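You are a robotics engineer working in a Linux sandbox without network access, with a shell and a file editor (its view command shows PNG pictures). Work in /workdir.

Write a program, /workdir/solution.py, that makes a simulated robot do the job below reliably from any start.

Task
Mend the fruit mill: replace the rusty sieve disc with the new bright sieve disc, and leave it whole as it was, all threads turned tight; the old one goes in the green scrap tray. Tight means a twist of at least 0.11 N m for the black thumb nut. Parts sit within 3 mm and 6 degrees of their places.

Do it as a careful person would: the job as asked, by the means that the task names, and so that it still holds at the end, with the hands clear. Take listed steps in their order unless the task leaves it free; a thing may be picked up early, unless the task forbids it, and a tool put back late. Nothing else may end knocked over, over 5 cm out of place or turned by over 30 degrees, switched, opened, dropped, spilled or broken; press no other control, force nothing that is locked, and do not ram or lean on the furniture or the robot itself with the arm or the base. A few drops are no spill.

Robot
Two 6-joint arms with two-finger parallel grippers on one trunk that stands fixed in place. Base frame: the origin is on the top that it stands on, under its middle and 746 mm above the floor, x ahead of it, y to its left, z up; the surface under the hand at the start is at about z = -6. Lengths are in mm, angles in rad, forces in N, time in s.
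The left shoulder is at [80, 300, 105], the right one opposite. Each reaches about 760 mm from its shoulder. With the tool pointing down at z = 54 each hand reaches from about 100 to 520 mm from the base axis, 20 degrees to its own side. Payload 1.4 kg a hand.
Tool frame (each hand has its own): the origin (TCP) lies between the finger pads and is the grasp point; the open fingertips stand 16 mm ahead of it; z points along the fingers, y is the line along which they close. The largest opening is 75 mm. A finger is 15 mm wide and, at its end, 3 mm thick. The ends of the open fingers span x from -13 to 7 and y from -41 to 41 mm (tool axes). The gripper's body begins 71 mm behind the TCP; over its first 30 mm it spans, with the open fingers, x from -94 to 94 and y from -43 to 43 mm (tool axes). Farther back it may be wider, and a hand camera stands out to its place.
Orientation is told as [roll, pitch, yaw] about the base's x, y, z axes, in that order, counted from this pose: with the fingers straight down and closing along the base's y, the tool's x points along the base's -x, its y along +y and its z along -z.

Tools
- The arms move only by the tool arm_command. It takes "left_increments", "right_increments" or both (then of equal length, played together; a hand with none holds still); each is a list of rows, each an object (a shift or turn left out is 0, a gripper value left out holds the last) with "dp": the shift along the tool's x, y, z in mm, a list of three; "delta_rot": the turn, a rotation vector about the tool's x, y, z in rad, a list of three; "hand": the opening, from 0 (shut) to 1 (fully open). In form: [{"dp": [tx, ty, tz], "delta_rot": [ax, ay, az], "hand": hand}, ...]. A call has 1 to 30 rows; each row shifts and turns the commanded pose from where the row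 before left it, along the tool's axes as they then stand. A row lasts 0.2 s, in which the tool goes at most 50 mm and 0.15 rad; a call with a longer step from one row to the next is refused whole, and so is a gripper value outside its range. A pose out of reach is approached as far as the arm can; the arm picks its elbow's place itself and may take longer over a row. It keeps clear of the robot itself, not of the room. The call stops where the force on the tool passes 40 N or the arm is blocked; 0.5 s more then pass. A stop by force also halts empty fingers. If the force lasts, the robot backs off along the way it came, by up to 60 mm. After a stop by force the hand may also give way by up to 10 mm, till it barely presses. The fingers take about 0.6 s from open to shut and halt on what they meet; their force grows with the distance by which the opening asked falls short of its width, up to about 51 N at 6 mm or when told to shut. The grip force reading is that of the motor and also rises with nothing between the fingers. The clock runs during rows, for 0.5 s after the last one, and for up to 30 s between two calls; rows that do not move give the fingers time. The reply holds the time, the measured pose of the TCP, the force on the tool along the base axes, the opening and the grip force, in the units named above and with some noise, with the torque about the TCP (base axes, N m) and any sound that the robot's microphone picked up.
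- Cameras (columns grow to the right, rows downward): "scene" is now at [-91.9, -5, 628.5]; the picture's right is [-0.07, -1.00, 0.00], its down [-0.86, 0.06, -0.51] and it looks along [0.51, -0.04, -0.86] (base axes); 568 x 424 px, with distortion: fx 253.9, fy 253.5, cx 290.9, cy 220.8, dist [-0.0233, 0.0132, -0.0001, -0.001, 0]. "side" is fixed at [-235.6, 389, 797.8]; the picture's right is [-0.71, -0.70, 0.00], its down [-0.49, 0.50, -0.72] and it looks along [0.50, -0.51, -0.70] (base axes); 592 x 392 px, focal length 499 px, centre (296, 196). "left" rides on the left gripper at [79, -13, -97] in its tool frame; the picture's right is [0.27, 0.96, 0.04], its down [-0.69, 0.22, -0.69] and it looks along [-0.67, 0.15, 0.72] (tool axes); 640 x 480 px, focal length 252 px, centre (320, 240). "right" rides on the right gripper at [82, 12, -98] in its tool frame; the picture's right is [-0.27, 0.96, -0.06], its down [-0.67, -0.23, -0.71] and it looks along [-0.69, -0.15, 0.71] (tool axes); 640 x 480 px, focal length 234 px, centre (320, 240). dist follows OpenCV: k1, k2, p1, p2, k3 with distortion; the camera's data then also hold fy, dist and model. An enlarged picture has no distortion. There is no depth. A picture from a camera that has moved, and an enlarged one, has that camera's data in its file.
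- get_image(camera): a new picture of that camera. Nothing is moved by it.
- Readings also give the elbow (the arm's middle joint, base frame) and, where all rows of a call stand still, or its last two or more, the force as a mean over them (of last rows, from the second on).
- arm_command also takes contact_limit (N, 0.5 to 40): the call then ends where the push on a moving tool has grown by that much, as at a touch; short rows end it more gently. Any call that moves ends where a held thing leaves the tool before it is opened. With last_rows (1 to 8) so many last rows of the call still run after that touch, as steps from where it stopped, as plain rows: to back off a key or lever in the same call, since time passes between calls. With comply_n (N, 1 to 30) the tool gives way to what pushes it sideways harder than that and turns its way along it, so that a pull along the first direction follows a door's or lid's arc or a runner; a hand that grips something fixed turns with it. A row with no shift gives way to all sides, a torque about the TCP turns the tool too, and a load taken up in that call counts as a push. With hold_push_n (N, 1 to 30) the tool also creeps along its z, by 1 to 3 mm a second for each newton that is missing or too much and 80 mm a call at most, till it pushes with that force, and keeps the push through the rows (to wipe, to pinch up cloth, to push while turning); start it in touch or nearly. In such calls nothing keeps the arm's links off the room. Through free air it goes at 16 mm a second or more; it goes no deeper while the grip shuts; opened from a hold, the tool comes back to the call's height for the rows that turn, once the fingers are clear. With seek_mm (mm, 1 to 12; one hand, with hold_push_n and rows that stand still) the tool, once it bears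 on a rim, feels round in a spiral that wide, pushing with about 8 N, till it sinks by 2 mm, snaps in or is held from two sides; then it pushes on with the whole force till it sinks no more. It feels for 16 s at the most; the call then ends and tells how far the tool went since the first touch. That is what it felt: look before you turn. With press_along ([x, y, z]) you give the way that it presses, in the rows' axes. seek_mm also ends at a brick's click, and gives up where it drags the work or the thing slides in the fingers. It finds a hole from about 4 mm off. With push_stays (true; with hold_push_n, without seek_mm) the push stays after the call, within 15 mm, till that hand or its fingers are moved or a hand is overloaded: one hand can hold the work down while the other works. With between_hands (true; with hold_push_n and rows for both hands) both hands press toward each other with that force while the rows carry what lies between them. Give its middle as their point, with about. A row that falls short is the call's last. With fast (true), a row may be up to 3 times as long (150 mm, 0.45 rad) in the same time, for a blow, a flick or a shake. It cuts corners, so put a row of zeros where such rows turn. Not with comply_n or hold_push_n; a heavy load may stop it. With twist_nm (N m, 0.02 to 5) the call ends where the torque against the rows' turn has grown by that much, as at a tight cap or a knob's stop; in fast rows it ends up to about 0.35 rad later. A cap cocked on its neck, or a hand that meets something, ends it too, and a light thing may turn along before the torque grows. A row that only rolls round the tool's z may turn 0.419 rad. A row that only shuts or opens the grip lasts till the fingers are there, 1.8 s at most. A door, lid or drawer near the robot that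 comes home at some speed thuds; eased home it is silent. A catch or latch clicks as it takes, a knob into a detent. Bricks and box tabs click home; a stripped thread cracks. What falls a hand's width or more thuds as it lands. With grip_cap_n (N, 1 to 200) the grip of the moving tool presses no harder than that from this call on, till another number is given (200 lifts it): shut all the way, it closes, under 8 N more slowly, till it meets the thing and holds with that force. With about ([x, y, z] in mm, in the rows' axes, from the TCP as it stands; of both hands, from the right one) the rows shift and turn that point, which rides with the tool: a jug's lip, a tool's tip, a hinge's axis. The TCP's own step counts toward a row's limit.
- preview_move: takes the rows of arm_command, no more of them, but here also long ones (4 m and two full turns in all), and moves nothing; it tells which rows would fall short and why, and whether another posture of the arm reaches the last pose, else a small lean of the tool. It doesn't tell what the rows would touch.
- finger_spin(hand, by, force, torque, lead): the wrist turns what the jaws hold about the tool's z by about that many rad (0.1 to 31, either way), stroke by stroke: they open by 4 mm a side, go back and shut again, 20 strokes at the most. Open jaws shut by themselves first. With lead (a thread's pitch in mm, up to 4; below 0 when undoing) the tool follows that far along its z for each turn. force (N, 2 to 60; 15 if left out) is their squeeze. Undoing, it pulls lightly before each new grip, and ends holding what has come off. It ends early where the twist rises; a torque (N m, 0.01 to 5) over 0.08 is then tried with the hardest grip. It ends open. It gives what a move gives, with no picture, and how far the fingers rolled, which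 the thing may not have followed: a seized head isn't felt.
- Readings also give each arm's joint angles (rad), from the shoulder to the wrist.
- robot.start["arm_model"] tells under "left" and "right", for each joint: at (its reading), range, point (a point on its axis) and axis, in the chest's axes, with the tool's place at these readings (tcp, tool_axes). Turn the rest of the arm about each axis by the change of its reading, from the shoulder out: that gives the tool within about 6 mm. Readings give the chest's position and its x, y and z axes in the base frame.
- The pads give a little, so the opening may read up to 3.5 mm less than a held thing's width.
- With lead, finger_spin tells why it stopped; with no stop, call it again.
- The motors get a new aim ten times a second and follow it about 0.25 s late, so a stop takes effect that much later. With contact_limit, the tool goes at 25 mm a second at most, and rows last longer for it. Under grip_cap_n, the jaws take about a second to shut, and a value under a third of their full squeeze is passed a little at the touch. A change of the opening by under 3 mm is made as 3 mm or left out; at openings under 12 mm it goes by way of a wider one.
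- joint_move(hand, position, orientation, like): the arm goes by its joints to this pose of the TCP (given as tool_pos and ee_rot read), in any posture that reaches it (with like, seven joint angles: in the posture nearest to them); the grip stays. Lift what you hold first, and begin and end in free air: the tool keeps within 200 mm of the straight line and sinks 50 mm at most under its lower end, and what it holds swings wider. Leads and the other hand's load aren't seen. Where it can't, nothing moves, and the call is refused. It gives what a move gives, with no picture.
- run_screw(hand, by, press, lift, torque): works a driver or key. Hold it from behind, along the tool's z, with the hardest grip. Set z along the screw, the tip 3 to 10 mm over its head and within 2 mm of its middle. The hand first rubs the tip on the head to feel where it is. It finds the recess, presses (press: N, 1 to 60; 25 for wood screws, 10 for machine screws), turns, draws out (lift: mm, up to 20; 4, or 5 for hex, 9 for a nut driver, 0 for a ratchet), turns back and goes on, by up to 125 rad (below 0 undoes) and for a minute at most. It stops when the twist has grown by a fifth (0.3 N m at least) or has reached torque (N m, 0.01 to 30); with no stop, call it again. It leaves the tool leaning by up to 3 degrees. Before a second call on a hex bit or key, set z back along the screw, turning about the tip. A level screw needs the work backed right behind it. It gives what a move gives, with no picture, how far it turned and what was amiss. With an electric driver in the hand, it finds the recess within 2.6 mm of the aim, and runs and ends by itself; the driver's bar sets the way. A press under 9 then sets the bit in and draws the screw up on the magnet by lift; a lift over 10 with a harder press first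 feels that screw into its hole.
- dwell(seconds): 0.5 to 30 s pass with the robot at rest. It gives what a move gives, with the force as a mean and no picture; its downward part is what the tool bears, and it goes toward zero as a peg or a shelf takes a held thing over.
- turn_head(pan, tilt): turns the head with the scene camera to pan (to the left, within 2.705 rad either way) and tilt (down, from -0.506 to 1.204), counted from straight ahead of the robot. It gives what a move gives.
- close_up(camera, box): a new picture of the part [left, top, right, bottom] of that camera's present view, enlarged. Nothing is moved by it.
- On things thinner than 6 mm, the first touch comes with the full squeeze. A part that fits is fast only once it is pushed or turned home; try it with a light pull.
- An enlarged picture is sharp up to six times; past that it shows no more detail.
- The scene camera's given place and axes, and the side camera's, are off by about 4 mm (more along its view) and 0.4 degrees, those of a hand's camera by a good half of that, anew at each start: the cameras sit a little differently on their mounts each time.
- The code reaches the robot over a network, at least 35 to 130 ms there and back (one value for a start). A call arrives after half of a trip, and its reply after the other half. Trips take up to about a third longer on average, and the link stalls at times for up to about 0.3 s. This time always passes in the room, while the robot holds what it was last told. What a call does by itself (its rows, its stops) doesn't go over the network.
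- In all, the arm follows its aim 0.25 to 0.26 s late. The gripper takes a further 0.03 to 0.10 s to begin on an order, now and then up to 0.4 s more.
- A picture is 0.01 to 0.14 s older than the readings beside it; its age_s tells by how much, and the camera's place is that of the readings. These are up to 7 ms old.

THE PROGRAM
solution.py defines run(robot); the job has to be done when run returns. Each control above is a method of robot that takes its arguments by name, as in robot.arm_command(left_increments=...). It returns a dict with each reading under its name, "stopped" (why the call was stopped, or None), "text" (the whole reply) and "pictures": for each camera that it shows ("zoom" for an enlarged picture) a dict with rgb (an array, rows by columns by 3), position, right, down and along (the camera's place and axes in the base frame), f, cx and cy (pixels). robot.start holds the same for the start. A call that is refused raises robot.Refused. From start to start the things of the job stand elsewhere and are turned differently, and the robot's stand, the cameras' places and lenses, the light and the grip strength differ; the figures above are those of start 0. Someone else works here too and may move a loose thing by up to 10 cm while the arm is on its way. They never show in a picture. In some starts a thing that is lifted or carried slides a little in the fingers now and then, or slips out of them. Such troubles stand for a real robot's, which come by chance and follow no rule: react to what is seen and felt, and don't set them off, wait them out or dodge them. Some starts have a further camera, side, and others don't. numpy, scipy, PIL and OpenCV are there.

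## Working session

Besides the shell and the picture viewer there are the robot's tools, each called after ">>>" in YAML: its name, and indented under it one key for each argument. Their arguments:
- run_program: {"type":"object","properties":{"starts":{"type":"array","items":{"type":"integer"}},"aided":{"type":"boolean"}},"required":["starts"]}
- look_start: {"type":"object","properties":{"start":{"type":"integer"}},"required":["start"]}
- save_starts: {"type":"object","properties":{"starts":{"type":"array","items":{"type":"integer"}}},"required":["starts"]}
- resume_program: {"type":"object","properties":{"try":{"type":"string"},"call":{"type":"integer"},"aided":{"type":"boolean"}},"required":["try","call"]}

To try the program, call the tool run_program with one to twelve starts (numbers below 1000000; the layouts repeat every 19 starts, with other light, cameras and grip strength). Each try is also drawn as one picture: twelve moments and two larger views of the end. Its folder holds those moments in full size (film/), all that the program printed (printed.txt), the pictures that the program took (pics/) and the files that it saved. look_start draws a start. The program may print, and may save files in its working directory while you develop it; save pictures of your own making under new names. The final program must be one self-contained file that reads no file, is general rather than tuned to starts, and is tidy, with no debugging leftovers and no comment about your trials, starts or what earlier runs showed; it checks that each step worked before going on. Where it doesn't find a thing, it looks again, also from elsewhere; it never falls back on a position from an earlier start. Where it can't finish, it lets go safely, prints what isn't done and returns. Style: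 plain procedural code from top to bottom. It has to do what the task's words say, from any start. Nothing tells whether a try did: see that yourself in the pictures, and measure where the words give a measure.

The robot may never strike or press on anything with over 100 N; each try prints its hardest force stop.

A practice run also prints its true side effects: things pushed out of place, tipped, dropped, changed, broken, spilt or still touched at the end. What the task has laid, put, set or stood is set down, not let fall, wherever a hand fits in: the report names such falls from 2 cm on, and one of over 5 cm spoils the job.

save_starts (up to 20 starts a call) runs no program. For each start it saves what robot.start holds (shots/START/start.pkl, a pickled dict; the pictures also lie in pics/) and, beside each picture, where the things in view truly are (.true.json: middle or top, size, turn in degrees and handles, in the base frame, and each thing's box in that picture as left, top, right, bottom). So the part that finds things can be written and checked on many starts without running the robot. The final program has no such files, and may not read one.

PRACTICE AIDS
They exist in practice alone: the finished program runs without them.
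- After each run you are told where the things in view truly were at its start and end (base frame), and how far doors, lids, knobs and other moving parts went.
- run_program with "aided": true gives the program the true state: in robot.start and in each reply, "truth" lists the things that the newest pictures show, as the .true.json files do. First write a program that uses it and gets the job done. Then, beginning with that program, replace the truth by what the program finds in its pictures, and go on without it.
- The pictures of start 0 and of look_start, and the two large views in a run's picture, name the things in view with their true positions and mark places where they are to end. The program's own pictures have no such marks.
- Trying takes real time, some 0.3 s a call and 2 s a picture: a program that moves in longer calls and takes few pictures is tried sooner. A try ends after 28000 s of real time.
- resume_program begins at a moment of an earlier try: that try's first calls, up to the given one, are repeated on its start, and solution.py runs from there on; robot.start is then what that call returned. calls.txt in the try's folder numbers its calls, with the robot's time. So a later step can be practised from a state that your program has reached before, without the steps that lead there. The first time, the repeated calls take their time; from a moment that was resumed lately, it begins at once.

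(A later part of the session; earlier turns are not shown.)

View /workdir/dev/z.png

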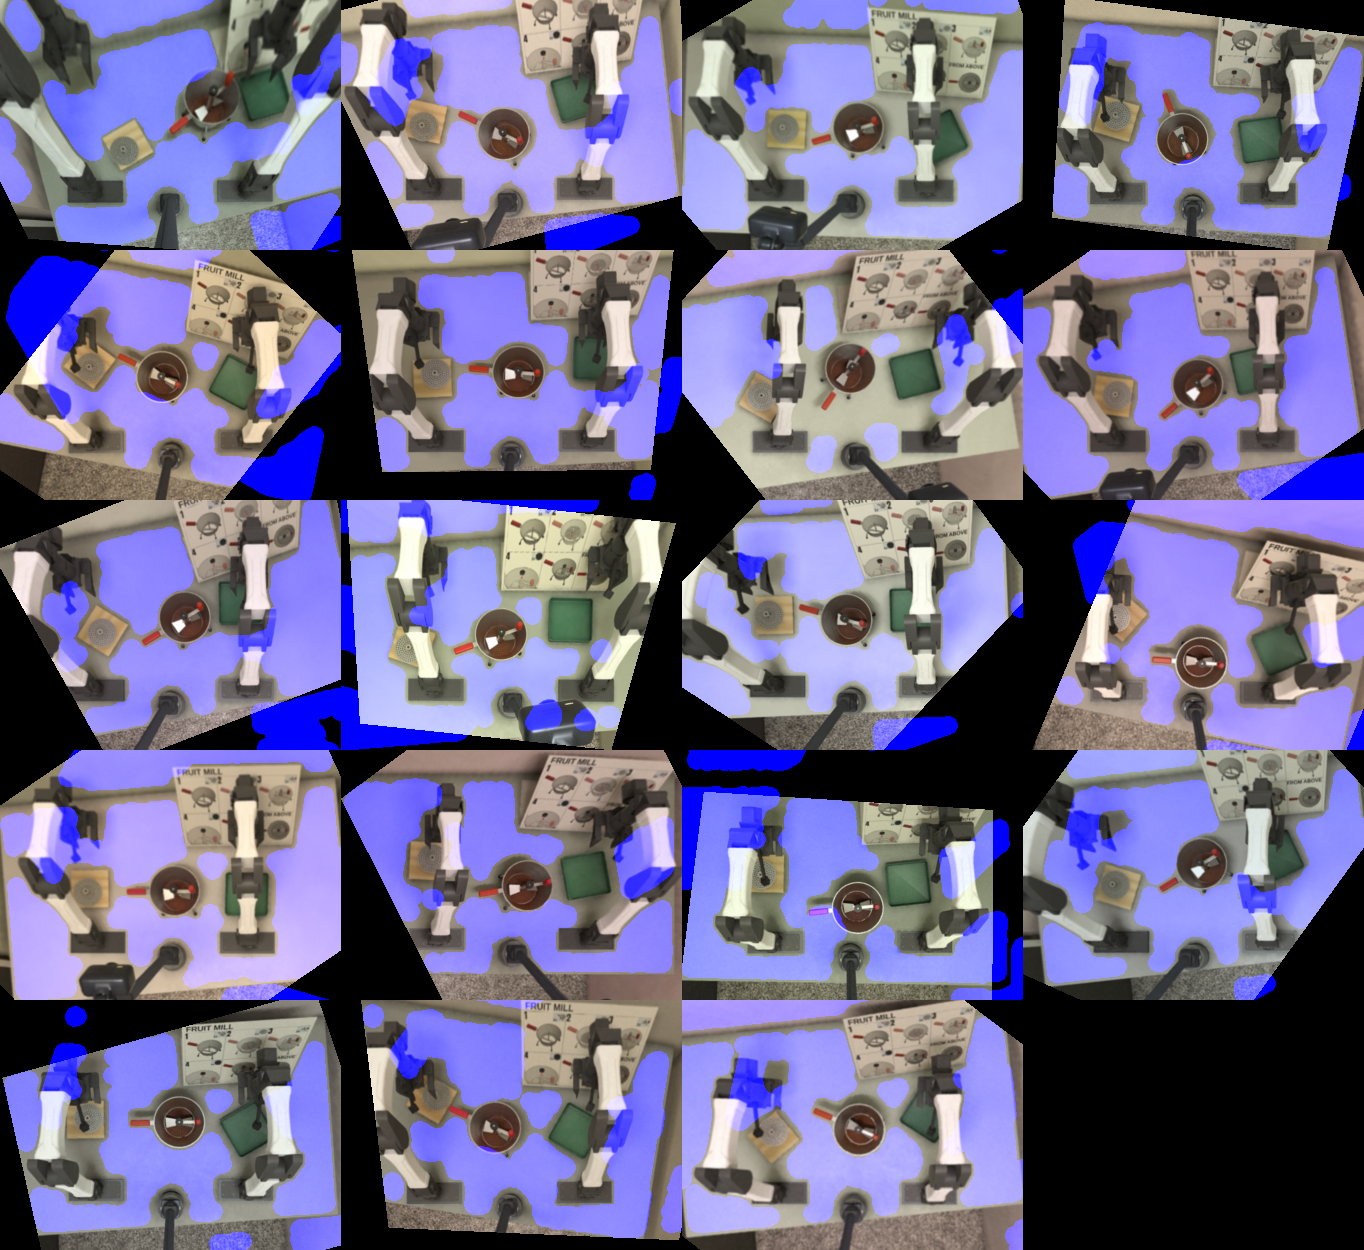

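```bash
cd /workdir; ls dev; cat dev/mk.sh; cat dev/c1.py
```

```text
V0.pkl
V1.pkl
c1.py
c2.py
c3.py
dbg.py
e1.py
e10.py
e2.py
e3.py
e4.py
e5.py
e6.py
e7.py
e8.py
e9.py
env.py
f1.py
f2.py
f3.py
f4.py
f5.py
g1.py
g2.py
kin.py
lib0.py
m0.png
m1.png
mk.sh
mo.py
mont.py
old
t1.py
t10.py
t2.py
t3.py
t4.py
t5.py
t6.py
t7.py
t8.py
t9.py
tab.py
v0.py
z.png
#!/bin/sh
cd /workdir; cat dev/c[0-9].py dev/dbg.py dev/$1.py > solution.py; python3 -m py_compile solution.py && echo built
import cv2
import numpy as np
from scipy.ndimage import gaussian_filter1d
from scipy.optimize import least_squares
from scipy.spatial.transform import Rotation

UP = np.array([0.0, 0.0, 1.0])
TOOL_DOWN = np.diag([-1.0, 1.0, -1.0])
JOINTS = [0, 1, 3, 4, 5, 6]
OPENING = 75.0
PINCH = np.array([0.0, 0.0, 11.6])
TABLE_DEPTH = 6.0
CLEAR = 190.0
STIFFNESS = np.array([80.0, 80.0, 80.0, 10.0, 10.0, 10.0])
FRICTION_LAG = np.array([7.0, 17.0, 15.0, 13.0, 10.0, 12.0]) * 1e-3
SHAKE = FRICTION_LAG * [1, 1, -1, 1, 1, 1]

RIM_HEIGHT, RIM_INNER, RIM_OUTER = 103.0, 90.8, 93.9


class Trouble(Exception):
    """A step did not work."""


# ---------------------------------------------------------------- geometry

def turn(vector):
    """Rotation matrix of a rotation vector."""
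    return cv2.Rodrigues(np.asarray(vector, float))[0]


def turn_vector(matrix):
    return Rotation.from_matrix(matrix).as_rotvec()


def squared(matrix):
    """The rotation nearest to a matrix of rounded figures."""
    u, _, v = np.linalg.svd(matrix)
    return u @ v


def wrap(angle):
    return (angle + np.pi) % (2 * np.pi) - np.pi


def heading(vector):
    return np.arctan2(vector[1], vector[0])


def level(angle):
    return np.array([np.cos(angle), np.sin(angle), 0.0])


def apart(a, b):
    """Horizontal distance."""
    return np.hypot(a[0] - b[0], a[1] - b[1])


def aimed(yaw, lean):
    """Tool axes with the jaws level, the camera facing yaw and the fingers leaning that way."""
    return turn(UP * yaw) @ turn([0, -lean, 0]) @ TOOL_DOWN


def aim_of(axes):
    """The yaw and lean of tool axes."""
    yaw = wrap(heading(axes[:, 1]) - np.pi / 2)
    return yaw, np.arcsin(axes[:, 2] @ level(yaw))


# ---------------------------------------------------------------- arm model

def make_arm(robot, name, mill):
    start = robot.start
    model = start["arm_model"][name]
    chest = np.array(start["chest position"])
    axes = np.array(model["axis"])[JOINTS]
    arm = dict(robot=robot, name=name, mill=mill, holds=None,
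               at=np.array(model["at"])[JOINTS], limits=np.array(model["range"])[JOINTS],
               points=np.array(model["point"])[JOINTS] + chest, axes=axes / np.linalg.norm(axes, axis=1)[:, None],
               tcp=np.array(model["tcp"]) + chest, tool=squared(np.array(model["tool_axes"]).T),
               offsets=np.zeros(6), shift=np.zeros(3), origin=UP * TABLE_DEPTH, bias=np.zeros(6), command=None)
    arm["base"] = arm["points"][0] * [1, 1, 0]
    arm["q"] = arm["at"].copy()
    picture = start["pictures"][name]
    arm["eye"] = arm["tool"].T @ (picture["position"] - arm["tcp"])
    arm["eye_axes"] = arm["tool"].T @ camera_axes(picture)
    view = make_view(picture)
    arm["lens"] = {key: view[key] for key in ("f", "centre", "size")}
    note_readings(arm, start)
    return arm


def chain(arm, q):
    """Nominal TCP, tool axes and Jacobian at the joint angles q."""
    axes, origin = np.eye(3), np.zeros(3)
    pivots, spins = [], []
    for point, axis, angle in zip(arm["points"], arm["axes"], q - arm["at"]):
        pivots.append(axes @ point + origin)
        spins.append(axes @ axis)
        axes = axes @ turn(axis * angle)
        origin = pivots[-1] - axes @ point
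    tcp = axes @ arm["tcp"] + origin
    spins = np.array(spins)
    return tcp, axes @ arm["tool"], np.vstack([np.cross(spins, tcp - np.array(pivots)).T, spins.T])


def chain_angles(arm, position, axes, q):
    """Joint angles near q that give the nominal pose, or None."""
    weights = np.array([1, 1, 1, 200, 200, 200.0])
    for _ in range(40):
        tcp, tool, jacobian = chain(arm, q)
        error = np.r_[position - tcp, turn_vector(axes @ tool.T)] * weights
        if np.abs(error).max() < 0.01:
            return q
        jacobian = jacobian * weights[:, None]
        step = np.linalg.solve(jacobian.T @ jacobian + 25 * np.eye(6), jacobian.T @ error)
        q = q + step * min(1.0, 0.4 / np.abs(step).max())
    return None


def tool_pose(arm, q=None):
    """Where the fingers truly are at these joint readings."""
    tcp, axes, _ = chain(arm, (arm["q"] if q is None else q) + arm["offsets"])
    return arm["origin"] + tcp + axes @ PINCH, axes


def angles_for(arm, position, axes, near=None, margin=0.03):
    """Joint readings that truly put the fingers at this pose, or None if it is out of reach."""
    if near is None:
        near = arm["at"].copy()
        near[0] += arm["axes"][0][2] * heading(position - arm["base"])
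    q = chain_angles(arm, position - arm["origin"] - axes @ PINCH, axes, near + arm["offsets"])
    if q is None:
        return None
    q = q - arm["offsets"]
    inside = np.all(q > arm["limits"][:, 0] + margin) and np.all(q < arm["limits"][:, 1] - margin)
    return q if inside else None


def note_readings(arm, reply):
    name = arm["name"]
    axes = Rotation.from_euler("xyz", reply[name + "_ee_rot"]).as_matrix() @ TOOL_DOWN
    coarse = np.array(reply[name + "_joint angles"])[JOINTS]
    fine = chain_angles(arm, np.array(reply[name + "_tool_pos"]), axes, coarse)
    arm["q"] = coarse if fine is None else fine
    arm["width"] = reply[name + "_gripper_width"]
    arm["reply"] = reply


# ---------------------------------------------------------------- pictures

def camera_axes(picture):
    return squared(np.array([picture["right"], picture["down"], picture["along"]]).T)


def make_view(picture, arm=None):
    """A picture with its pinhole camera; a hand camera is placed by the arm's calibration."""
    view = dict(rgb=picture["rgb"], f=picture["f"], centre=np.array([picture["cx"], picture["cy"]]),
                size=np.array(picture["rgb"].shape[1::-1], float),
                position=picture["position"] + UP * TABLE_DEPTH, axes=camera_axes(picture),
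                hidden=np.zeros(picture["rgb"].shape[:2], np.uint8))
    if "dist" in picture:
        lens = np.array([[picture["f"], 0, picture["cx"] - 0.5], [0, picture["fy"], picture["cy"] - 0.5], [0, 0, 1]])
        pinhole = lens.copy()
        pinhole[1, 1] = picture["f"]
        view["rgb"] = cv2.undistort(picture["rgb"], lens, np.array(picture["dist"]), None, pinhole)
    view["image"] = cv2.GaussianBlur(view["rgb"].astype(np.float32), (0, 0), 0.8)
    if arm is not None:
        axes = view["axes"] @ arm["eye_axes"].T
        q = chain_angles(arm, picture["position"] - axes @ arm["eye"], axes, arm["q"])
        view["q"] = arm["q"] if q is None else q
        view["position"], view["axes"] = eye_pose(arm, view["q"])
    return view


def eye_pose(arm, q):
    tcp, axes, _ = chain(arm, q + arm["offsets"])
    return arm["origin"] + tcp + axes @ (arm["eye"] + arm["shift"]), axes @ arm["eye_axes"]


def project(view, points):
    local = (points - view["position"]) @ view["axes"]
    return view["centre"] + view["f"] * local[..., :2] / np.maximum(local[..., 2:], 1.0)


def sight_line(view, pixels):
    flat = (np.asarray(pixels, float) - view["centre"]) / view["f"]
    lines = np.concatenate([flat, np.ones(flat.shape[:-1] + (1,))], -1) @ view["axes"].T
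    return lines / np.linalg.norm(lines, axis=-1, keepdims=True)


def sample(image, pixels):
    maps = (pixels - 0.5).astype(np.float32)
    return cv2.remap(image, maps, None, cv2.INTER_LINEAR, borderMode=cv2.BORDER_REPLICATE)


def hide(view, points):
    """Leave out of account the part of a picture that the hull of these points covers."""
    hull = cv2.convexHull(np.clip(project(view, points), -5000, 5000).astype(np.int32))
    cv2.fillConvexPoly(view["hidden"], hull, 1)
    cv2.polylines(view["hidden"], [hull], True, 1, 5)


def in_picture(view, pixels):
    inside = np.all((pixels > 3) & (pixels < view["size"] - 3), -1)
    cells = (pixels * inside[..., None]).astype(int)
    return inside & (view["hidden"][cells[..., 1], cells[..., 0]] == 0)


# An outline is an array of rows [point, tangent, polarity]. Polarity is +1 where the picture gets
# brighter to the right of the tangent (outward, for a ring seen from above), -1 darker, 0 unknown.

def ring(radius, height, polarity=0, count=120):
    angles = np.arange(count) * 2 * np.pi / count
    cos, sin, one = np.cos(angles), np.sin(angles), np.ones(count)
    return np.c_[radius * cos, radius * sin, height * one, -sin, cos, 0 * one, polarity * one]


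def polyline(corners, polarity=0, spacing=2.0):
    rows = []
    for a, b in zip(np.array(corners[:-1], float), np.array(corners[1:], float)):
        length = np.linalg.norm(b - a)
        count = max(2, int(round(length / spacing)))
        rows += [np.r_[a + (b - a) * (k + 0.5) / count, (b - a) / length, polarity] for k in range(count)]
    return np.array(rows)


def flanks(eye, radius, low, high, polarity=0, x=0.0):
    """The two side lines of an upright cylinder as seen from the eye."""
    middle = np.array([x, 0.0, 0.0])
    toward, spread = heading(eye - middle), np.arccos(min(radius / apart(eye, middle), 1.0))
    a, b = (middle + radius * level(toward + side * spread) for side in (1, -1))
    return np.vstack([polyline([a + UP * low, a + UP * high], polarity, 1.5),
                      polyline([b + UP * high, b + UP * low], polarity, 1.5)])


def drawn(view, outline, position, axes):
    """Pixels of an outline at a pose, and its normals in the picture."""
    points = outline[:, :3] @ axes.T + position
    pixels = project(view, points)
    along = project(view, points + 0.1 * outline[:, 3:6] @ axes.T) - pixels
    along /= np.maximum(np.linalg.norm(along, axis=1, keepdims=True), 1e-9)
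    return pixels, np.c_[-along[:, 1], along[:, 0]]


def find_edges(view, outline, position, axes, reach):
    """The best edge within reach pixels of each outline point: pixel, normal and whether there is one."""
    pixels, normals = drawn(view, outline, position, axes)
    steps = np.arange(-reach - 1, reach + 1.01, 0.5)
    across = pixels[:, None] + normals[:, None] * steps[None, :, None]
    along = np.c_[normals[:, 1], -normals[:, 0]][:, None]
    profile = sum(sample(view["image"], across + k * along) for k in (-2, -1, 0, 1, 2)) / 5
    slope = profile[:, 2:] - profile[:, :-2]
    polarity = outline[:, 6:]
    strength = np.where(polarity == 0, np.linalg.norm(slope, axis=2), np.maximum(polarity * slope.sum(2) / 1.7, 0))
    steps = steps[1:-1]
    best = np.argmax((strength * np.exp(-0.5 * (steps / reach) ** 2))[:, 1:-1], 1) + 1
    before, peak, after = (strength[np.arange(len(best)), best + k] for k in (-1, 0, 1))
    offset = steps[best] + 0.25 * np.clip((before - after) / np.minimum(before - 2 * peak + after, -1e-6), -1, 1)
    found = in_picture(view, pixels) & (peak > 2.5) & (peak >= before) & (peak >= after)
    return pixels + normals * offset[:, None], normals, found


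def fit_outline(view, outline, position, axes, reaches, slack):
    """Move an outline onto the edges in a view. slack is how far each of the pose's six figures
    (mm and rad, in the thing's own axes) may be off. Gives the pose and the number of matched points."""
    slack = np.array(slack, float)
    change = np.zeros(6)

    def posed(x):
        return position + axes @ (x[:3] * slack[:3]), axes @ turn(x[3:] * slack[3:])

    def misses(x):
        at, turned = posed(x)
        return ((project(view, outline[:, :3] @ turned.T + at) - edges) * normals).sum(1)[found]

    for reach in reaches:
        edges, normals, found = find_edges(view, outline, *posed(change), reach)
        for _ in range(6):
            miss = misses(change)
            slopes = np.array([misses(change + 1e-3 * unit) - miss for unit in np.eye(6)]).T * 1e3
            weights = 1 / ((reach / 5) ** 2 + miss ** 2)
            normal = slopes.T @ (slopes * weights[:, None]) + 4 * np.eye(6)
            change = change - np.linalg.solve(normal, slopes.T @ (weights * miss) + 4 * change)
    return (*posed(change), np.sum(np.abs(misses(change)) < 0.4 * reaches[-1]))
```

```bash
cd /workdir; cat dev/c2.py
```

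```text
# ---------------------------------------------------------------- motion

def jump(arm, q):
    """A move by the joints, after which it is known exactly where the command stands."""
    position, axes, _ = chain(arm, q)
    angles = Rotation.from_matrix(axes @ TOOL_DOWN).as_euler("xyz")
    note_readings(arm, arm["robot"].joint_move(hand=arm["name"], position=position.tolist(), orientation=angles.tolist()))
    arm["command"] = q.copy()


def play(arm, commands, width=None, **options):
    """Run the arm through commanded joint angles; width is the opening asked from the first row on."""
    rows, last = [], arm["command"]
    position, axes, _ = chain(arm, last)
    for command in commands:
        command = np.clip(command, arm["limits"][:, 0] + 0.002, arm["limits"][:, 1] - 0.002)
        goal, goal_axes, _ = chain(arm, command)
        parts = int(max(np.linalg.norm(goal - position) / 40, np.linalg.norm(turn_vector(axes.T @ goal_axes)) / 0.145)) + 1
        for k in range(1, parts + 1):
            to, to_axes, _ = chain(arm, last + (command - last) * k / parts)
            rows.append({"dp": (axes.T @ (to - position)).tolist(), "delta_rot": turn_vector(axes.T @ to_axes).tolist()})
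            position, axes = to, to_axes
        last = command
    if width is not None:
        rows[0]["hand"] = float(np.clip(width / OPENING, 0, 1))
    for first in range(0, len(rows), 30):
        reply = arm["robot"].arm_command(**{arm["name"] + "_increments": rows[first:first + 30]}, **options)
        note_readings(arm, reply)
        if reply["stopped"] or "out of reach" in reply["text"]:
            say('STOP', reply["stopped"], [l for l in reply["text"].split('\n') if ':' not in l[:24] or 'reach' in l], state(arm))
            arm["command"] = arm["q"].copy()
            jump(arm, arm["q"])
            raise Trouble(f"the {arm['name']} arm was stopped: {reply['stopped'] or 'out of reach'}")
    arm["command"] = last


def joint_path(arm, poses):
    path, q = [], arm["q"]
    for position, axes in poses:
        q = angles_for(arm, position, axes, q, margin=-0.03)
        if q is None:
            raise Trouble(f"the {arm['name']} hand cannot reach {np.round(position)}")
        path.append(q)
    return path


def spring_wind(arm, q, force):
    """How far the command must lead the joints for the fingers to exert this force."""
    return chain(arm, q)[2][:3].T @ np.asarray(force, float) / 1000 / STIFFNESS


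def follow(arm, poses, force=(0, 0, 0), shake=0.0, **options):
    """Pass through true poses, one a row, leading each joint by its friction or shaking it loose."""
    path = joint_path(arm, poses)
    commands = []
    for k, (before, q) in enumerate(zip([arm["q"]] + path, path)):
        if shake:
            lead = shake * SHAKE * (-1) ** k
        else:
            lead = 0.85 * FRICTION_LAG * np.clip((q - before) / 0.001, -1, 1)
        commands.append(q + arm["bias"] + lead + spring_wind(arm, q, force))
    play(arm, commands + [commands[-1] - lead * (2 if shake else 0), commands[-1] - lead], **options)


def glide(arm, position, axes, step=10.0, **options):
    """Go in a straight line, step mm a row."""
    here, here_axes = tool_pose(arm)
    swing = turn_vector(axes @ here_axes.T)
    count = int(max(np.linalg.norm(position - here) / step, np.linalg.norm(swing) / 0.1)) + 1
    parts = np.arange(1, count + 1) / count
    follow(arm, [(here + (position - here) * s, turn(swing * s) @ here_axes) for s in parts], **options)


def pivot(arm, middle, angle, climb=0.0, step=0.125, **options):
    """Turn the hand about the upright through middle, step rad a row."""
    here, axes = tool_pose(arm)
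    count = int(abs(angle) / step) + 1
    swings = [(s, turn(UP * angle * s)) for s in np.arange(1, count + 1) / count]
    follow(arm, [(middle + swing @ (here - middle) + UP * climb * s, swing @ axes) for s, swing in swings], **options)


def settle(arm, position, axes, tolerance=1.0, tries=3):
    """Come to rest at a pose in free air by shaking the joints ever more gently, and learn how far they sag."""
    q = joint_path(arm, [(position, axes)])[0]
    for _ in range(tries):
        rest = q + arm["bias"]
        play(arm, [rest + SHAKE * size * (-1) ** k for k, size in enumerate(np.linspace(2.2, 0.8, 12))] + [rest])
        short = q - arm["q"]
        arm["bias"] = np.clip(arm["bias"] + short * np.clip(np.abs(short) / 0.012, 0.4, 0.9), -0.025, 0.025)
        miss = tool_pose(arm)[0] - position
        if np.hypot(miss[0], miss[1]) < tolerance and abs(miss[2]) < 1.5 * tolerance:
            break
    say('   settled', _, miss, np.round(arm['bias'] * 1000))


def grip(arm, width, cap=200):
    """Set the opening, or shut with at most cap newtons."""
    play(arm, [arm["command"]], width=width, grip_cap_n=cap)


def relax(arm):
    """Take back whatever push the arm exerts."""
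    play(arm, [arm["q"] + arm["bias"]])


def travel(arm, position, axes, **options):
    """Swing by the joints to a pose; both ends must be clear above the work."""
    q = angles_for(arm, position, axes, margin=0.0)
    if q is None:
        raise Trouble(f"the {arm['name']} hand cannot reach {np.round(position)}")
    start = arm["command"]
    count = int(np.abs(q - start).max() / 0.09) + 2
    eased = 0.5 - 0.5 * np.cos(np.pi * np.arange(1, count + 1) / count)
    play(arm, [start + (q + arm["bias"] - start) * s for s in eased], **options)


# ---------------------------------------------------------------- choosing postures

def facing(arm, position):
    return heading(position - arm["base"])


def gap_to_mill(mill, points):
    """Horizontal distance from the bowl and its handle."""
    away = (points - mill["position"])[..., :2]
    way = level(mill["handle"])[:2]
    beside = away - np.clip(away @ way, 0, 170)[..., None] * way
    return np.minimum(np.linalg.norm(away, axis=-1) - 105, np.linalg.norm(beside, axis=-1) - 15)


def hand_fits(arm, position, axes):
    """Whether the hand can take this pose without meeting the robot or the mill."""
    mill = arm["mill"]
    eye = position + axes @ (arm["eye"] - PINCH)
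    if eye[2] < 210 and (apart(eye, arm["base"]) < 140 or apart(position, arm["base"]) < 155):
        return False
    beside_mill = position[2] < 150 and apart(position, mill["position"]) > 60
    for part, radius in ((eye, 25), (position + axes @ [-15, 0, -85], 60), (position + axes @ [-60, 0, -85], 60)):
        if np.hypot(part[0], part[1]) < 35 + radius or (beside_mill and gap_to_mill(mill, part) < radius):
            return False
    return angles_for(arm, position, axes, margin=0.06) is not None


def find_stance(arm, positions, leans, yaw=None):
    """The yaw nearest to the given one and the least lean with which the hand fits at all these places, or None."""
    ahead = facing(arm, positions[0])
    wished = 0.0 if yaw is None else wrap(yaw - ahead)
    choices = [(wished + swing, lean) for swing in 0.2 * np.arange(-16, 17) if abs(wished + swing) < 2.0
               for lean in np.arange(leans[0], leans[-1] + 0.001, 0.04)]
    for swing, lean in sorted(choices, key=lambda choice: abs(choice[0] - wished) + 2 * choice[1]):
        if all(hand_fits(arm, position, aimed(ahead + swing, lean)) for position in positions):
            return ahead + swing, lean
    return None


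def stance(arm, positions, leans, yaw=None):
    found = find_stance(arm, positions, leans, yaw)
    if found is None:
        raise Trouble(f"the {arm['name']} hand cannot reach {np.round(positions[0])}")
    return found


def pose_above(arm, position, yaw=None, lean=0.15):
    top = position * [1, 1, 0] + UP * CLEAR
    return top, aimed(*stance(arm, [top], (lean, max(lean, 1.0)), yaw))


def rise(arm):
    """Go straight up, clear of everything."""
    position, axes = tool_pose(arm)
    if position[2] < CLEAR - 12:
        glide(arm, *pose_above(arm, position, *aim_of(axes)), step=18)


def go_above(arm, position, yaw=None, lean=0.15, **options):
    rise(arm)
    travel(arm, *pose_above(arm, position, yaw, lean), **options)


def overlook(arm, place, **options):
    """Stand so that the hand's camera sees the table around a place."""
    distance = np.clip(apart(place, arm["base"]) - 80, 140, 400)
    go_above(arm, arm["base"] + level(facing(arm, place)) * distance, **options)


def resting_pose(arm):
    bearing = 0.9 * np.sign(arm["base"][1])
    return arm["base"] + level(bearing) * 220 + UP * 210, aimed(bearing, 0.3)


def park(arm):
    rise(arm)
    travel(arm, *resting_pose(arm))
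```

```bash
cd /workdir; cat dev/c3.py
```

```text
# ---------------------------------------------------------------- recognising the parts

POST_TOP = 126.0
HOLE_RINGS = np.array([18.0, 26.0, 34.0, 42.0, 50.0])
NUT_RADIUS, NUT_HEIGHT = 14.2, 14.0
PADDLE = np.array([[-14.2, -12.6, -1.4], [-50.2, -20.2, -9.0], [-52.2, 20.3, 9.3], [-12.9, 12.3, 9.3]])
KNOB = np.array([66.3, 0.0, 70.0])
BENCH = np.array([300.0, 0.0, 0.0])
LEVEL = np.eye(3)


def flattened(view, position, axes, span, step):
    """The picture laid on a plane: a grid of points, their log colours, and which of them are in view."""
    line = np.arange(-span, span + step / 2, step)
    points = position + line[None, :, None] * axes[:, 0] + line[:, None, None] * axes[:, 1]
    pixels = project(view, points)
    ahead = (points - view["position"]) @ view["axes"][:, 2] > 20
    return points, np.log(sample(view["image"], pixels) + 10), in_picture(view, pixels) & ahead


def radii(span, step):
    line = np.arange(-span, span + step / 2, step)
    return np.hypot(line[None, :], line[:, None])


def filtered(image, pattern):
    return cv2.filter2D(image.astype(np.float32), -1, pattern.astype(np.float32), borderType=cv2.BORDER_CONSTANT)


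def best_point(points, scores):
    return points.reshape(-1, 3)[scores.argmax()]


def spot_mill(view, near, span):
    """Roughly where a picture shows the bowl's rim: how well, and the mill's foot point."""
    points, colours, visible = flattened(view, near + UP * RIM_HEIGHT, LEVEL, span + 100, 2.0)
    slopes = np.array(np.gradient(cv2.GaussianBlur(colours.mean(2), (0, 0), 1.2)))
    slopes *= visible / (np.hypot(*slopes) + 0.02)
    radius = radii(100, 2.0)
    band = np.abs(radius - RIM_INNER + 2) < 3
    scores = sum(filtered(slope, band * way / band.sum()) for slope, way in zip(slopes, np.gradient(radius, 2.0)))
    return scores.max(), best_point(points, scores) - UP * RIM_HEIGHT


def likely_poses(view, outline, position, span):
    """Poses at which a level outline lies on strong edges, from a search over its bearing and distance."""
    shade = cv2.GaussianBlur(np.log(view["image"].mean(2) + 15), (0, 0), 2.5)
    slopes = np.dstack([cv2.Sobel(shade, cv2.CV_32F, 1, 0), cv2.Sobel(shade, cv2.CV_32F, 0, 1)]) * 12
    angles = np.arange(-span, span + 1e-6, 4.0 / view["f"])
    grid = np.stack(np.meshgrid(angles, angles, [0]), -1).reshape(-1, 3)
    swings = Rotation.from_rotvec(grid @ view["axes"].T).as_matrix()
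    found = []
    for farther in np.linspace(-0.65 * span, 0.65 * span, 7):
        at = (position - view["position"]) * (1 + farther)
        normals = drawn(view, outline, at + view["position"], LEVEL)[1]
        points = np.einsum("kij,nj->kni", swings, outline[:, :3] + at) + view["position"]
        scores = np.clip((sample(slopes, project(view, points)) * normals).sum(2), -1, 3).mean(1)
        best = scores.argmax()
        found.append((scores[best], swings[best] @ at + view["position"], swings[best]))
    return [entry[1:] for entry in sorted(found, key=lambda entry: -entry[0])[:4]]


def fit_rim(view, middle, span, tilt):
    """The middle and axes of the bowl's rim, or None. span and tilt are how far the camera's aim may be off."""
    inner, outer = ring(RIM_INNER, 0, 1), ring(RIM_OUTER, 0)
    slack = [20, 20, 20, tilt, tilt, 0]
    fits = []
    for position, axes in [(middle, LEVEL)] + likely_poses(view, inner, middle, span):
        position, axes, _ = fit_outline(view, inner, position, axes if tilt > span / 2 else LEVEL, (12, 8, 6, 4), slack)
        fits.append(fit_outline(view, np.vstack([inner, outer]), position, axes, (3, 2), slack))
    position, axes, count = max(fits, key=lambda fit: fit[2])
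    visible = in_picture(view, drawn(view, inner, position, axes)[0]).sum()
    view['n'] = count, visible
    return (position, axes) if count >= max(40, visible) else None


def redness(view, points):
    pixels = project(view, points)
    colours = np.log(sample(view["image"], pixels[None])[0] + 10)
    return (colours[:, 0] - colours[:, 1] > 0.65) * (colours[:, 1] - colours[:, 2] < 0.3) * in_picture(view, pixels)


def red_bearing(views, middle, radius):
    """In which direction from a point something red stands at this distance."""
    circle = ring(radius, 0, count=180)[:, :3]
    votes = sum(redness(view, circle + middle + view["drift"]).astype(float) for view in views)
    if votes.max() == 0:
        raise Trouble("the mill's red grips are not to be seen")
    return heading(circle[gaussian_filter1d(votes, 4, mode="wrap").argmax()])


def dark_spots(view, position, axes, span, step, rusty):
    """The grid on a plane, where it shows holes in rusty or in bright metal, and the exact pixels of these."""
    points, colours, visible = flattened(view, position, axes, span, step)
    shade = cv2.GaussianBlur(colours[..., 0], (0, 0), 1.3 / step) * (1.3 / step) ** 2 / 4
    xx, xy, yy = (cv2.Sobel(shade, cv2.CV_32F, 2 - k, k) for k in range(3))
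    depth = (xx + yy) / 2 - np.hypot((xx - yy) / 2, xy)
    window = np.ones((2 * int(2.5 / step) + 1,) * 2, np.uint8)
    spots = (depth == cv2.dilate(depth, window)) & (depth > 0.025) & (depth > 0.2 * (xx + yy)) & visible
    spots &= (cv2.GaussianBlur(colours[..., 0] - colours[..., 1], (0, 0), 3 / step) > 0.25) == rusty
    weights = np.maximum(depth, 0).astype(float) ** 2 + 1e-9
    middles = cv2.blur(points * weights[..., None], window.shape)[spots] / cv2.blur(weights, window.shape)[spots, None]
    return points, spots, project(view, middles)


def fit_holes(view, pixels, position, axes):
    """The pose of a disc's plate that puts these pixels on its rings of holes, and how many lie there."""
    lines = sight_line(view, pixels)

    def posed(x):
        return position + x[:3], axes @ turn([x[3] / 100, x[4] / 100, 0])

    def misses(x):
        at, turned = posed(x)
        eye, rays = (view["position"] - at) @ turned, lines @ turned
        radius = np.linalg.norm(eye - rays * eye[2] / rays[:, 2:], axis=1)
        return np.r_[radius - HOLE_RINGS[np.abs(radius[:, None] - HOLE_RINGS).argmin(1)], x / 50]

    x = np.zeros(5)
    for scale in (1.5, 0.4):
        x = least_squares(misses, x, loss="cauchy", f_scale=scale, max_nfev=20).x
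    return (*posed(x), np.sum(np.abs(misses(x)[:-5]) < 0.4))


def fit_disc(view, disc, span):
    """The pose of a sieve disc's plate near where it is thought to be, or None."""
    radius = radii(54, 1.0)
    pattern = np.cos(2 * np.pi * (radius - HOLE_RINGS[0]) / 8) * (np.abs(radius - 34) < 20)
    axes = disc["axes"]
    for higher in (0, -5, 5, -10, 10):
        points, spots, pixels = dark_spots(view, disc["position"] + axes[:, 2] * higher, axes, span + 55, 1.0, disc["rusty"])
        votes = filtered(spots, pattern)
        view['n'] = votes.max(),
        if votes.max() >= 12:
            pose = fit_holes(view, pixels, best_point(points, votes), axes)[:2]
            pixels = dark_spots(view, *pose, 53, 0.5, disc["rusty"])[2]
            *pose, count = fit_holes(view, pixels, *pose)
            view['n'] = count, len(pixels), higher
            if count >= max(35, 0.65 * len(pixels)):
                return pose
    return None


def fit_best(view, outline, starts, slack, share):
    """The best fit of an outline from several starting poses, if this share of it is matched."""
    pixel = np.linalg.norm(starts[0][0] - view["position"]) / view["f"]
    reaches = [max(2, round(size / pixel)) for size in (3.0, 2.0, 1.2, 0.6)]
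    position, axes, count = max((fit_outline(view, outline, *start, reaches, slack) for start in starts), key=lambda fit: fit[2])
    visible = in_picture(view, drawn(view, outline, position, axes)[0]).sum()
    view['n'] = count, visible, len(outline); view['fit'] = outline, position, axes
    return (position, axes) if count >= share * max(visible, 0.4 * len(outline)) else None


def fit_nut(view, nut, span):
    """The pose of the thumb nut's lower face near where it is thought to be, or None."""
    position, axes = nut["position"], nut["axes"]
    if span > 10:
        points, colours, visible = flattened(view, position + UP * NUT_HEIGHT / 2, LEVEL, span + 30, 1.5)
        radius = radii(30, 1.5)
        core, halo = (radius < 12).astype(np.uint8), (np.abs(radius - 27) < 1.5).astype(np.uint8)
        shade = colours[..., 0]
        scores = cv2.erode(np.where(visible, shade, 5.0), halo) - cv2.dilate(np.where(visible, shade, 9.0), core)
        scores = np.where(scores > 0.2, scores - filtered(shade, (radius < 20) / (radius < 20).sum()), -99)
        if scores.max() == -99:
            view['n'] = 'no blob'
            return None
        position = best_point(points, scores) - UP * NUT_HEIGHT / 2
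    eye = (view["position"] - position) @ axes
    top, bottom = ring(NUT_RADIUS, NUT_HEIGHT, 1, 60), ring(NUT_RADIUS, 0, 1, 60)
    near = top[:, :2] @ eye[:2] > NUT_RADIUS ** 2
    outline = np.vstack([top[~near], bottom[near], flanks(eye, NUT_RADIUS, 1, 13, 1), ring(4.2, NUT_HEIGHT, 0, 16)])
    starts = [(position + axes[:, 2] * higher, axes) for higher in (0, -3, 3, -6)]
    return fit_best(view, outline, starts, [3, 3, 3] + [0.03 if nut["held"] else 0.005] * 2 + [0], 0.5)


def fit_crank(view, crank, span):
    """The pose of the lower end of the crank's sleeve, with x toward the knob, or None."""
    position, axes = crank["position"], crank["axes"]
    eye = (view["position"] - position) @ axes
    outline = np.vstack([polyline(PADDLE), polyline(PADDLE * [-1, -1, 1], spacing=4),
                         polyline([[20, 6, 46], [55, 6, 46]], spacing=3), polyline([[20, -6, 46], [55, -6, 46]], spacing=3),
                         flanks(eye, 10.8, 58, 76, x=KNOB[0]), flanks(eye, 10, 12, 40),
                         ring(10, 62.5, 0, 30), ring(4.5, 62.5, 1, 14)])
    starts = [(position + axes[:, 2] * higher, axes @ turn(UP * yaw))
              for higher in np.arange(3, -span - 1, -3) for yaw in (0, -0.12, 0.12)]
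    return fit_best(view, outline, starts, [3, 3, 3, 0.05, 0.05, 0.1], 0.45)


def table_colour(view):
    _, colours, visible = flattened(view, BENCH, LEVEL, 400, 10.0)
    return np.median(colours[visible], 0)


def spot_tray(views):
    """The middle of the green tray's floor, or None if the views show too little of it."""
    evidence = 0
    for view in views:
        points, colours, visible = flattened(view, BENCH + UP * 14, LEVEL, 640, 4.0)
        colours -= table_colour(view)
        green = colours[..., 1] - colours[..., 0] > 0.14
        evidence += visible * np.where(green, 2.0, -1.0 * (np.abs(colours.mean(2)) < 0.35))
    evidence = np.sign(evidence)
    scores = filtered(evidence, np.clip((110 - radii(112, 4.0)) / 35, 0, 1))
    say('tray', scores.max() * 16 / 170 ** 2, best_point(points, scores))
    return best_point(points, scores) - UP * 10 if scores.max() * 4.0 ** 2 > 0.6 * 170 ** 2 else None


def bare_table(views):
    """A grid on the table, and how far each point is from anything that no view shows to be bare table."""
    bare = 0
    for view in views:
        points, colours, visible = flattened(view, BENCH, LEVEL, 680, 4.0)
        colours = cv2.GaussianBlur(colours - table_colour(view), (0, 0), 1.0)
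        shade = colours.mean(2)
        plain = visible & (np.ptp(colours, axis=2) < 0.09) & (np.abs(shade + 0.08) < 0.3) & (np.hypot(*np.gradient(shade)) < 0.022)
        bare |= cv2.morphologyEx(plain.astype(np.uint8), cv2.MORPH_OPEN, (radii(36, 4.0) < 37).astype(np.uint8))
    return points, cv2.distanceTransform(bare, cv2.DIST_L2, 5) * 4.0


# ---------------------------------------------------------------- looking

FINGER = np.array([[8.0, 7.1, -22], [7.95, 2.5, 3.8], [7.2, 0, 4.3], [-3.45, 0, 4.2], [-20.0, 0, -15]])
FINGER_ROOT = np.array([[8, 0, -83], [8, 22, -83], [-70, 0, -60], [-70, 45, -60], [-80, 45, -83]])
HAND_BODY = np.array([[x, y, z] for x in (-94, 8) for y in (-46, 46) for z in (-80, -130)])


def around(position, radius, heights=(0,)):
    return np.vstack([ring(radius, height, count=16)[:, :3] + position for height in heights])


def fixed_view(robot, camera):
    return make_view(robot.get_image(camera=camera)["pictures"][camera])


def close_view(arm, points):
    """A picture from the hand, enlarged to the given points."""
    position, axes = eye_pose(arm, arm["q"])
    size = arm["lens"]["size"]
    pixels = np.clip(project(dict(arm["lens"], position=position, axes=axes), points), 0, size)
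    low, high = pixels.min(0), pixels.max(0)
    half = size / 2 * np.clip(((high - low + 16) / size).max(), 1 / 6, 1)
    middle = np.clip((low + high) / 2, half, size - half)
    box = np.round(np.r_[middle - half, middle + half]).astype(int)
    return make_view(arm["robot"].close_up(camera=arm["name"], box=box.tolist())["pictures"]["zoom"], arm)


def look(arm, points):
    """A close view in which the hand itself is left out of account."""
    view = close_view(arm, points)
    position, axes = tool_pose(arm, view["q"])
    finger = np.vstack([FINGER, FINGER_ROOT]) + [0, arm["width"] / 2, 0]
    for part in (finger, finger * [1, -1, 1], HAND_BODY):
        hide(view, part @ axes.T + position)
    return view


def look_past(arm, points):
    """A close view in which what the hand holds is left out of account too."""
    view = look(arm, points)
    thing = arm["holds"]
    if thing:
        position, axes = pose_in_hand(arm)
        hide(view, around(np.zeros(3), thing["radius"], (-thing["below"], 10)) @ axes.T + position)
    return view


def pose_in_hand(arm, q=None):
    position, axes = tool_pose(arm, q)
    offset, turned = arm["holds"]["held"]
    return position + axes @ offset, axes @ turned


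def note_hold(arm, thing, q=None):
    position, axes = tool_pose(arm, q)
    arm["holds"] = thing
    thing["held"] = (thing["position"] - position) @ axes, axes.T @ thing["axes"]


def sight(arm, thing, span):
    """Look for a thing within span of where it is thought to be, and note its pose if it is there."""
    held = arm["holds"] is thing
    if held:
        thing["position"], thing["axes"] = pose_in_hand(arm)
    view = look(arm, around(thing["position"], thing["radius"] + span, (-10, thing["height"])))
    seen = thing["fit"](view, thing, span)
    debug_sight(arm, thing, view, seen, span)
    if seen is None:
        return False
    thing["position"], thing["axes"] = seen
    if held:
        note_hold(arm, thing, view["q"])
    return True


def sight_mill(arm):
    """Note where the mill stands, as seen from the hand above it."""
    mill = arm["mill"]
    middle = mill["position"] + UP * RIM_HEIGHT
    view = look_past(arm, around(middle, 105))
    seen = fit_rim(view, middle, 0.05, 0.004)
    say('   mill', view['n'], seen and seen[0] - middle)
    if seen is None:
        score, foot = spot_mill(look_past(arm, around(middle, 220)), mill["position"], 120)
        if score > 0.3:
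            mill["position"] = foot
        raise Trouble("the mill is not where it was")
    mill["position"] = seen[0] - UP * RIM_HEIGHT


def lookouts(arm, first):
    """Places on the table that the arm can overlook, from the given one outward."""
    fan = [arm["base"] + level(bearing) * distance for distance, count in ((250, 5), (420, 7))
           for bearing in np.linspace(-1.3, 1.3, count)]
    return [first * [1, 1, 0]] + sorted(fan, key=lambda place: apart(place, first))


def seek(arm, thing):
    """Find a thing that lies on the table or on something flat."""
    last = thing["position"]
    for place in lookouts(arm, last):
        overlook(arm, place, width=OPENING)
        thing["position"], thing["axes"] = place + UP * (thing["below"] + 3), LEVEL
        if sight(arm, thing, 115):
            return
    thing["position"] = last
    raise Trouble(f"the {thing['name']} is not to be found")


# ---------------------------------------------------------------- calibration

def find_fingers(arm):
    """Measure where the hand's camera sits, from where it sees the fingertips."""
    corners = FINGER + [0, arm["width"] / 2, 0]
    outline = np.vstack([polyline(corners, 1, 1.5), polyline(corners[::-1] * [1, -1, 1], 1, 1.5)])
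    position, axes = tool_pose(arm)
    view = close_view(arm, np.vstack([outline[:, :3] - 6, outline[:, :3] + 6]) @ axes.T + position)
    position, axes = tool_pose(arm, view["q"])
    seen, _, count = fit_outline(view, outline, position, axes, (30, 20, 12, 8, 5, 3), [4, 4, 4, 0.002, 0.002, 0.002])
    say('fingers', (position - seen) @ axes, count / len(outline))
    if count < 0.6 * len(outline):
        return False
    arm["shift"] = arm["shift"] + (position - seen) @ axes
    return True


def survey_mill(arm):
    """Views of the mill from several postures, each with the rim's middle and axis in the camera's axes."""
    foot = arm["mill"]["position"]
    yaw = facing(arm, foot)
    views = []
    for back, side, height, roll in [(70, 0, 200, 0), (10, 40, 190, 0.8), (0, 0, 180, 1.3), (0, 0, 230, 0),
                                     (0, 0, 180, 0), (10, -40, 190, -0.8), (0, 0, 180, -1.3)]:
        back += max(0, apart(foot, arm["base"]) - 380) * min(1, abs(roll))
        position = foot - level(yaw) * back + level(yaw + np.pi / 2) * side + UP * height
        found = find_stance(arm, [position], (0.15, 0.8), yaw + roll * (1 if back < 60 else 0.6))
        if found is None:
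            continue
        travel(arm, position, aimed(*found))
        view = look(arm, around(foot + UP * RIM_HEIGHT, 115))
        seen = fit_rim(view, foot + UP * RIM_HEIGHT, 0.15, 0.1)
        say('survey', arm['name'], np.round([found[0] - yaw, found[1]], 2), view['n'])
        if seen is not None:
            view.update(drift=seen[0] - foot - UP * RIM_HEIGHT,
                        rim=(seen[0] - view["position"]) @ view["axes"], upright=seen[1][:, 2] @ view["axes"])
            views.append(view)
    if len(views) < 3:
        raise Trouble("the mill is not to be found")
    return views


def calibrate(arm, views):
    """Find the joint offsets and the place of the arm with which all views agree on the mill."""
    middle = arm["mill"]["position"] + UP * RIM_HEIGHT

    def misses(x):
        arm["offsets"], arm["origin"] = x[:6], x[6:] + UP * TABLE_DEPTH
        rows = [x[:6] / [0.01, 0.01, 0.01, 0.06, 0.04, 0.06], x[6:] / 12]
        for view in views:
            position, axes = eye_pose(arm, view["q"])
            rows += [position + axes @ view["rim"] - middle, (axes @ view["upright"])[:2] * 250]
        return np.concatenate(rows)

    x = least_squares(misses, np.zeros(9), loss="soft_l1", f_scale=2.0, x_scale="jac").x
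    say('calibrated', np.degrees(x[:6]), x[6:], np.abs(misses(x)).mean().round(2), np.abs(misses(x)).max().round(2))
    if np.median(np.abs(misses(x))) > 1.5:
        misses(np.zeros(9))
        raise Trouble("the views of the mill disagree")
```

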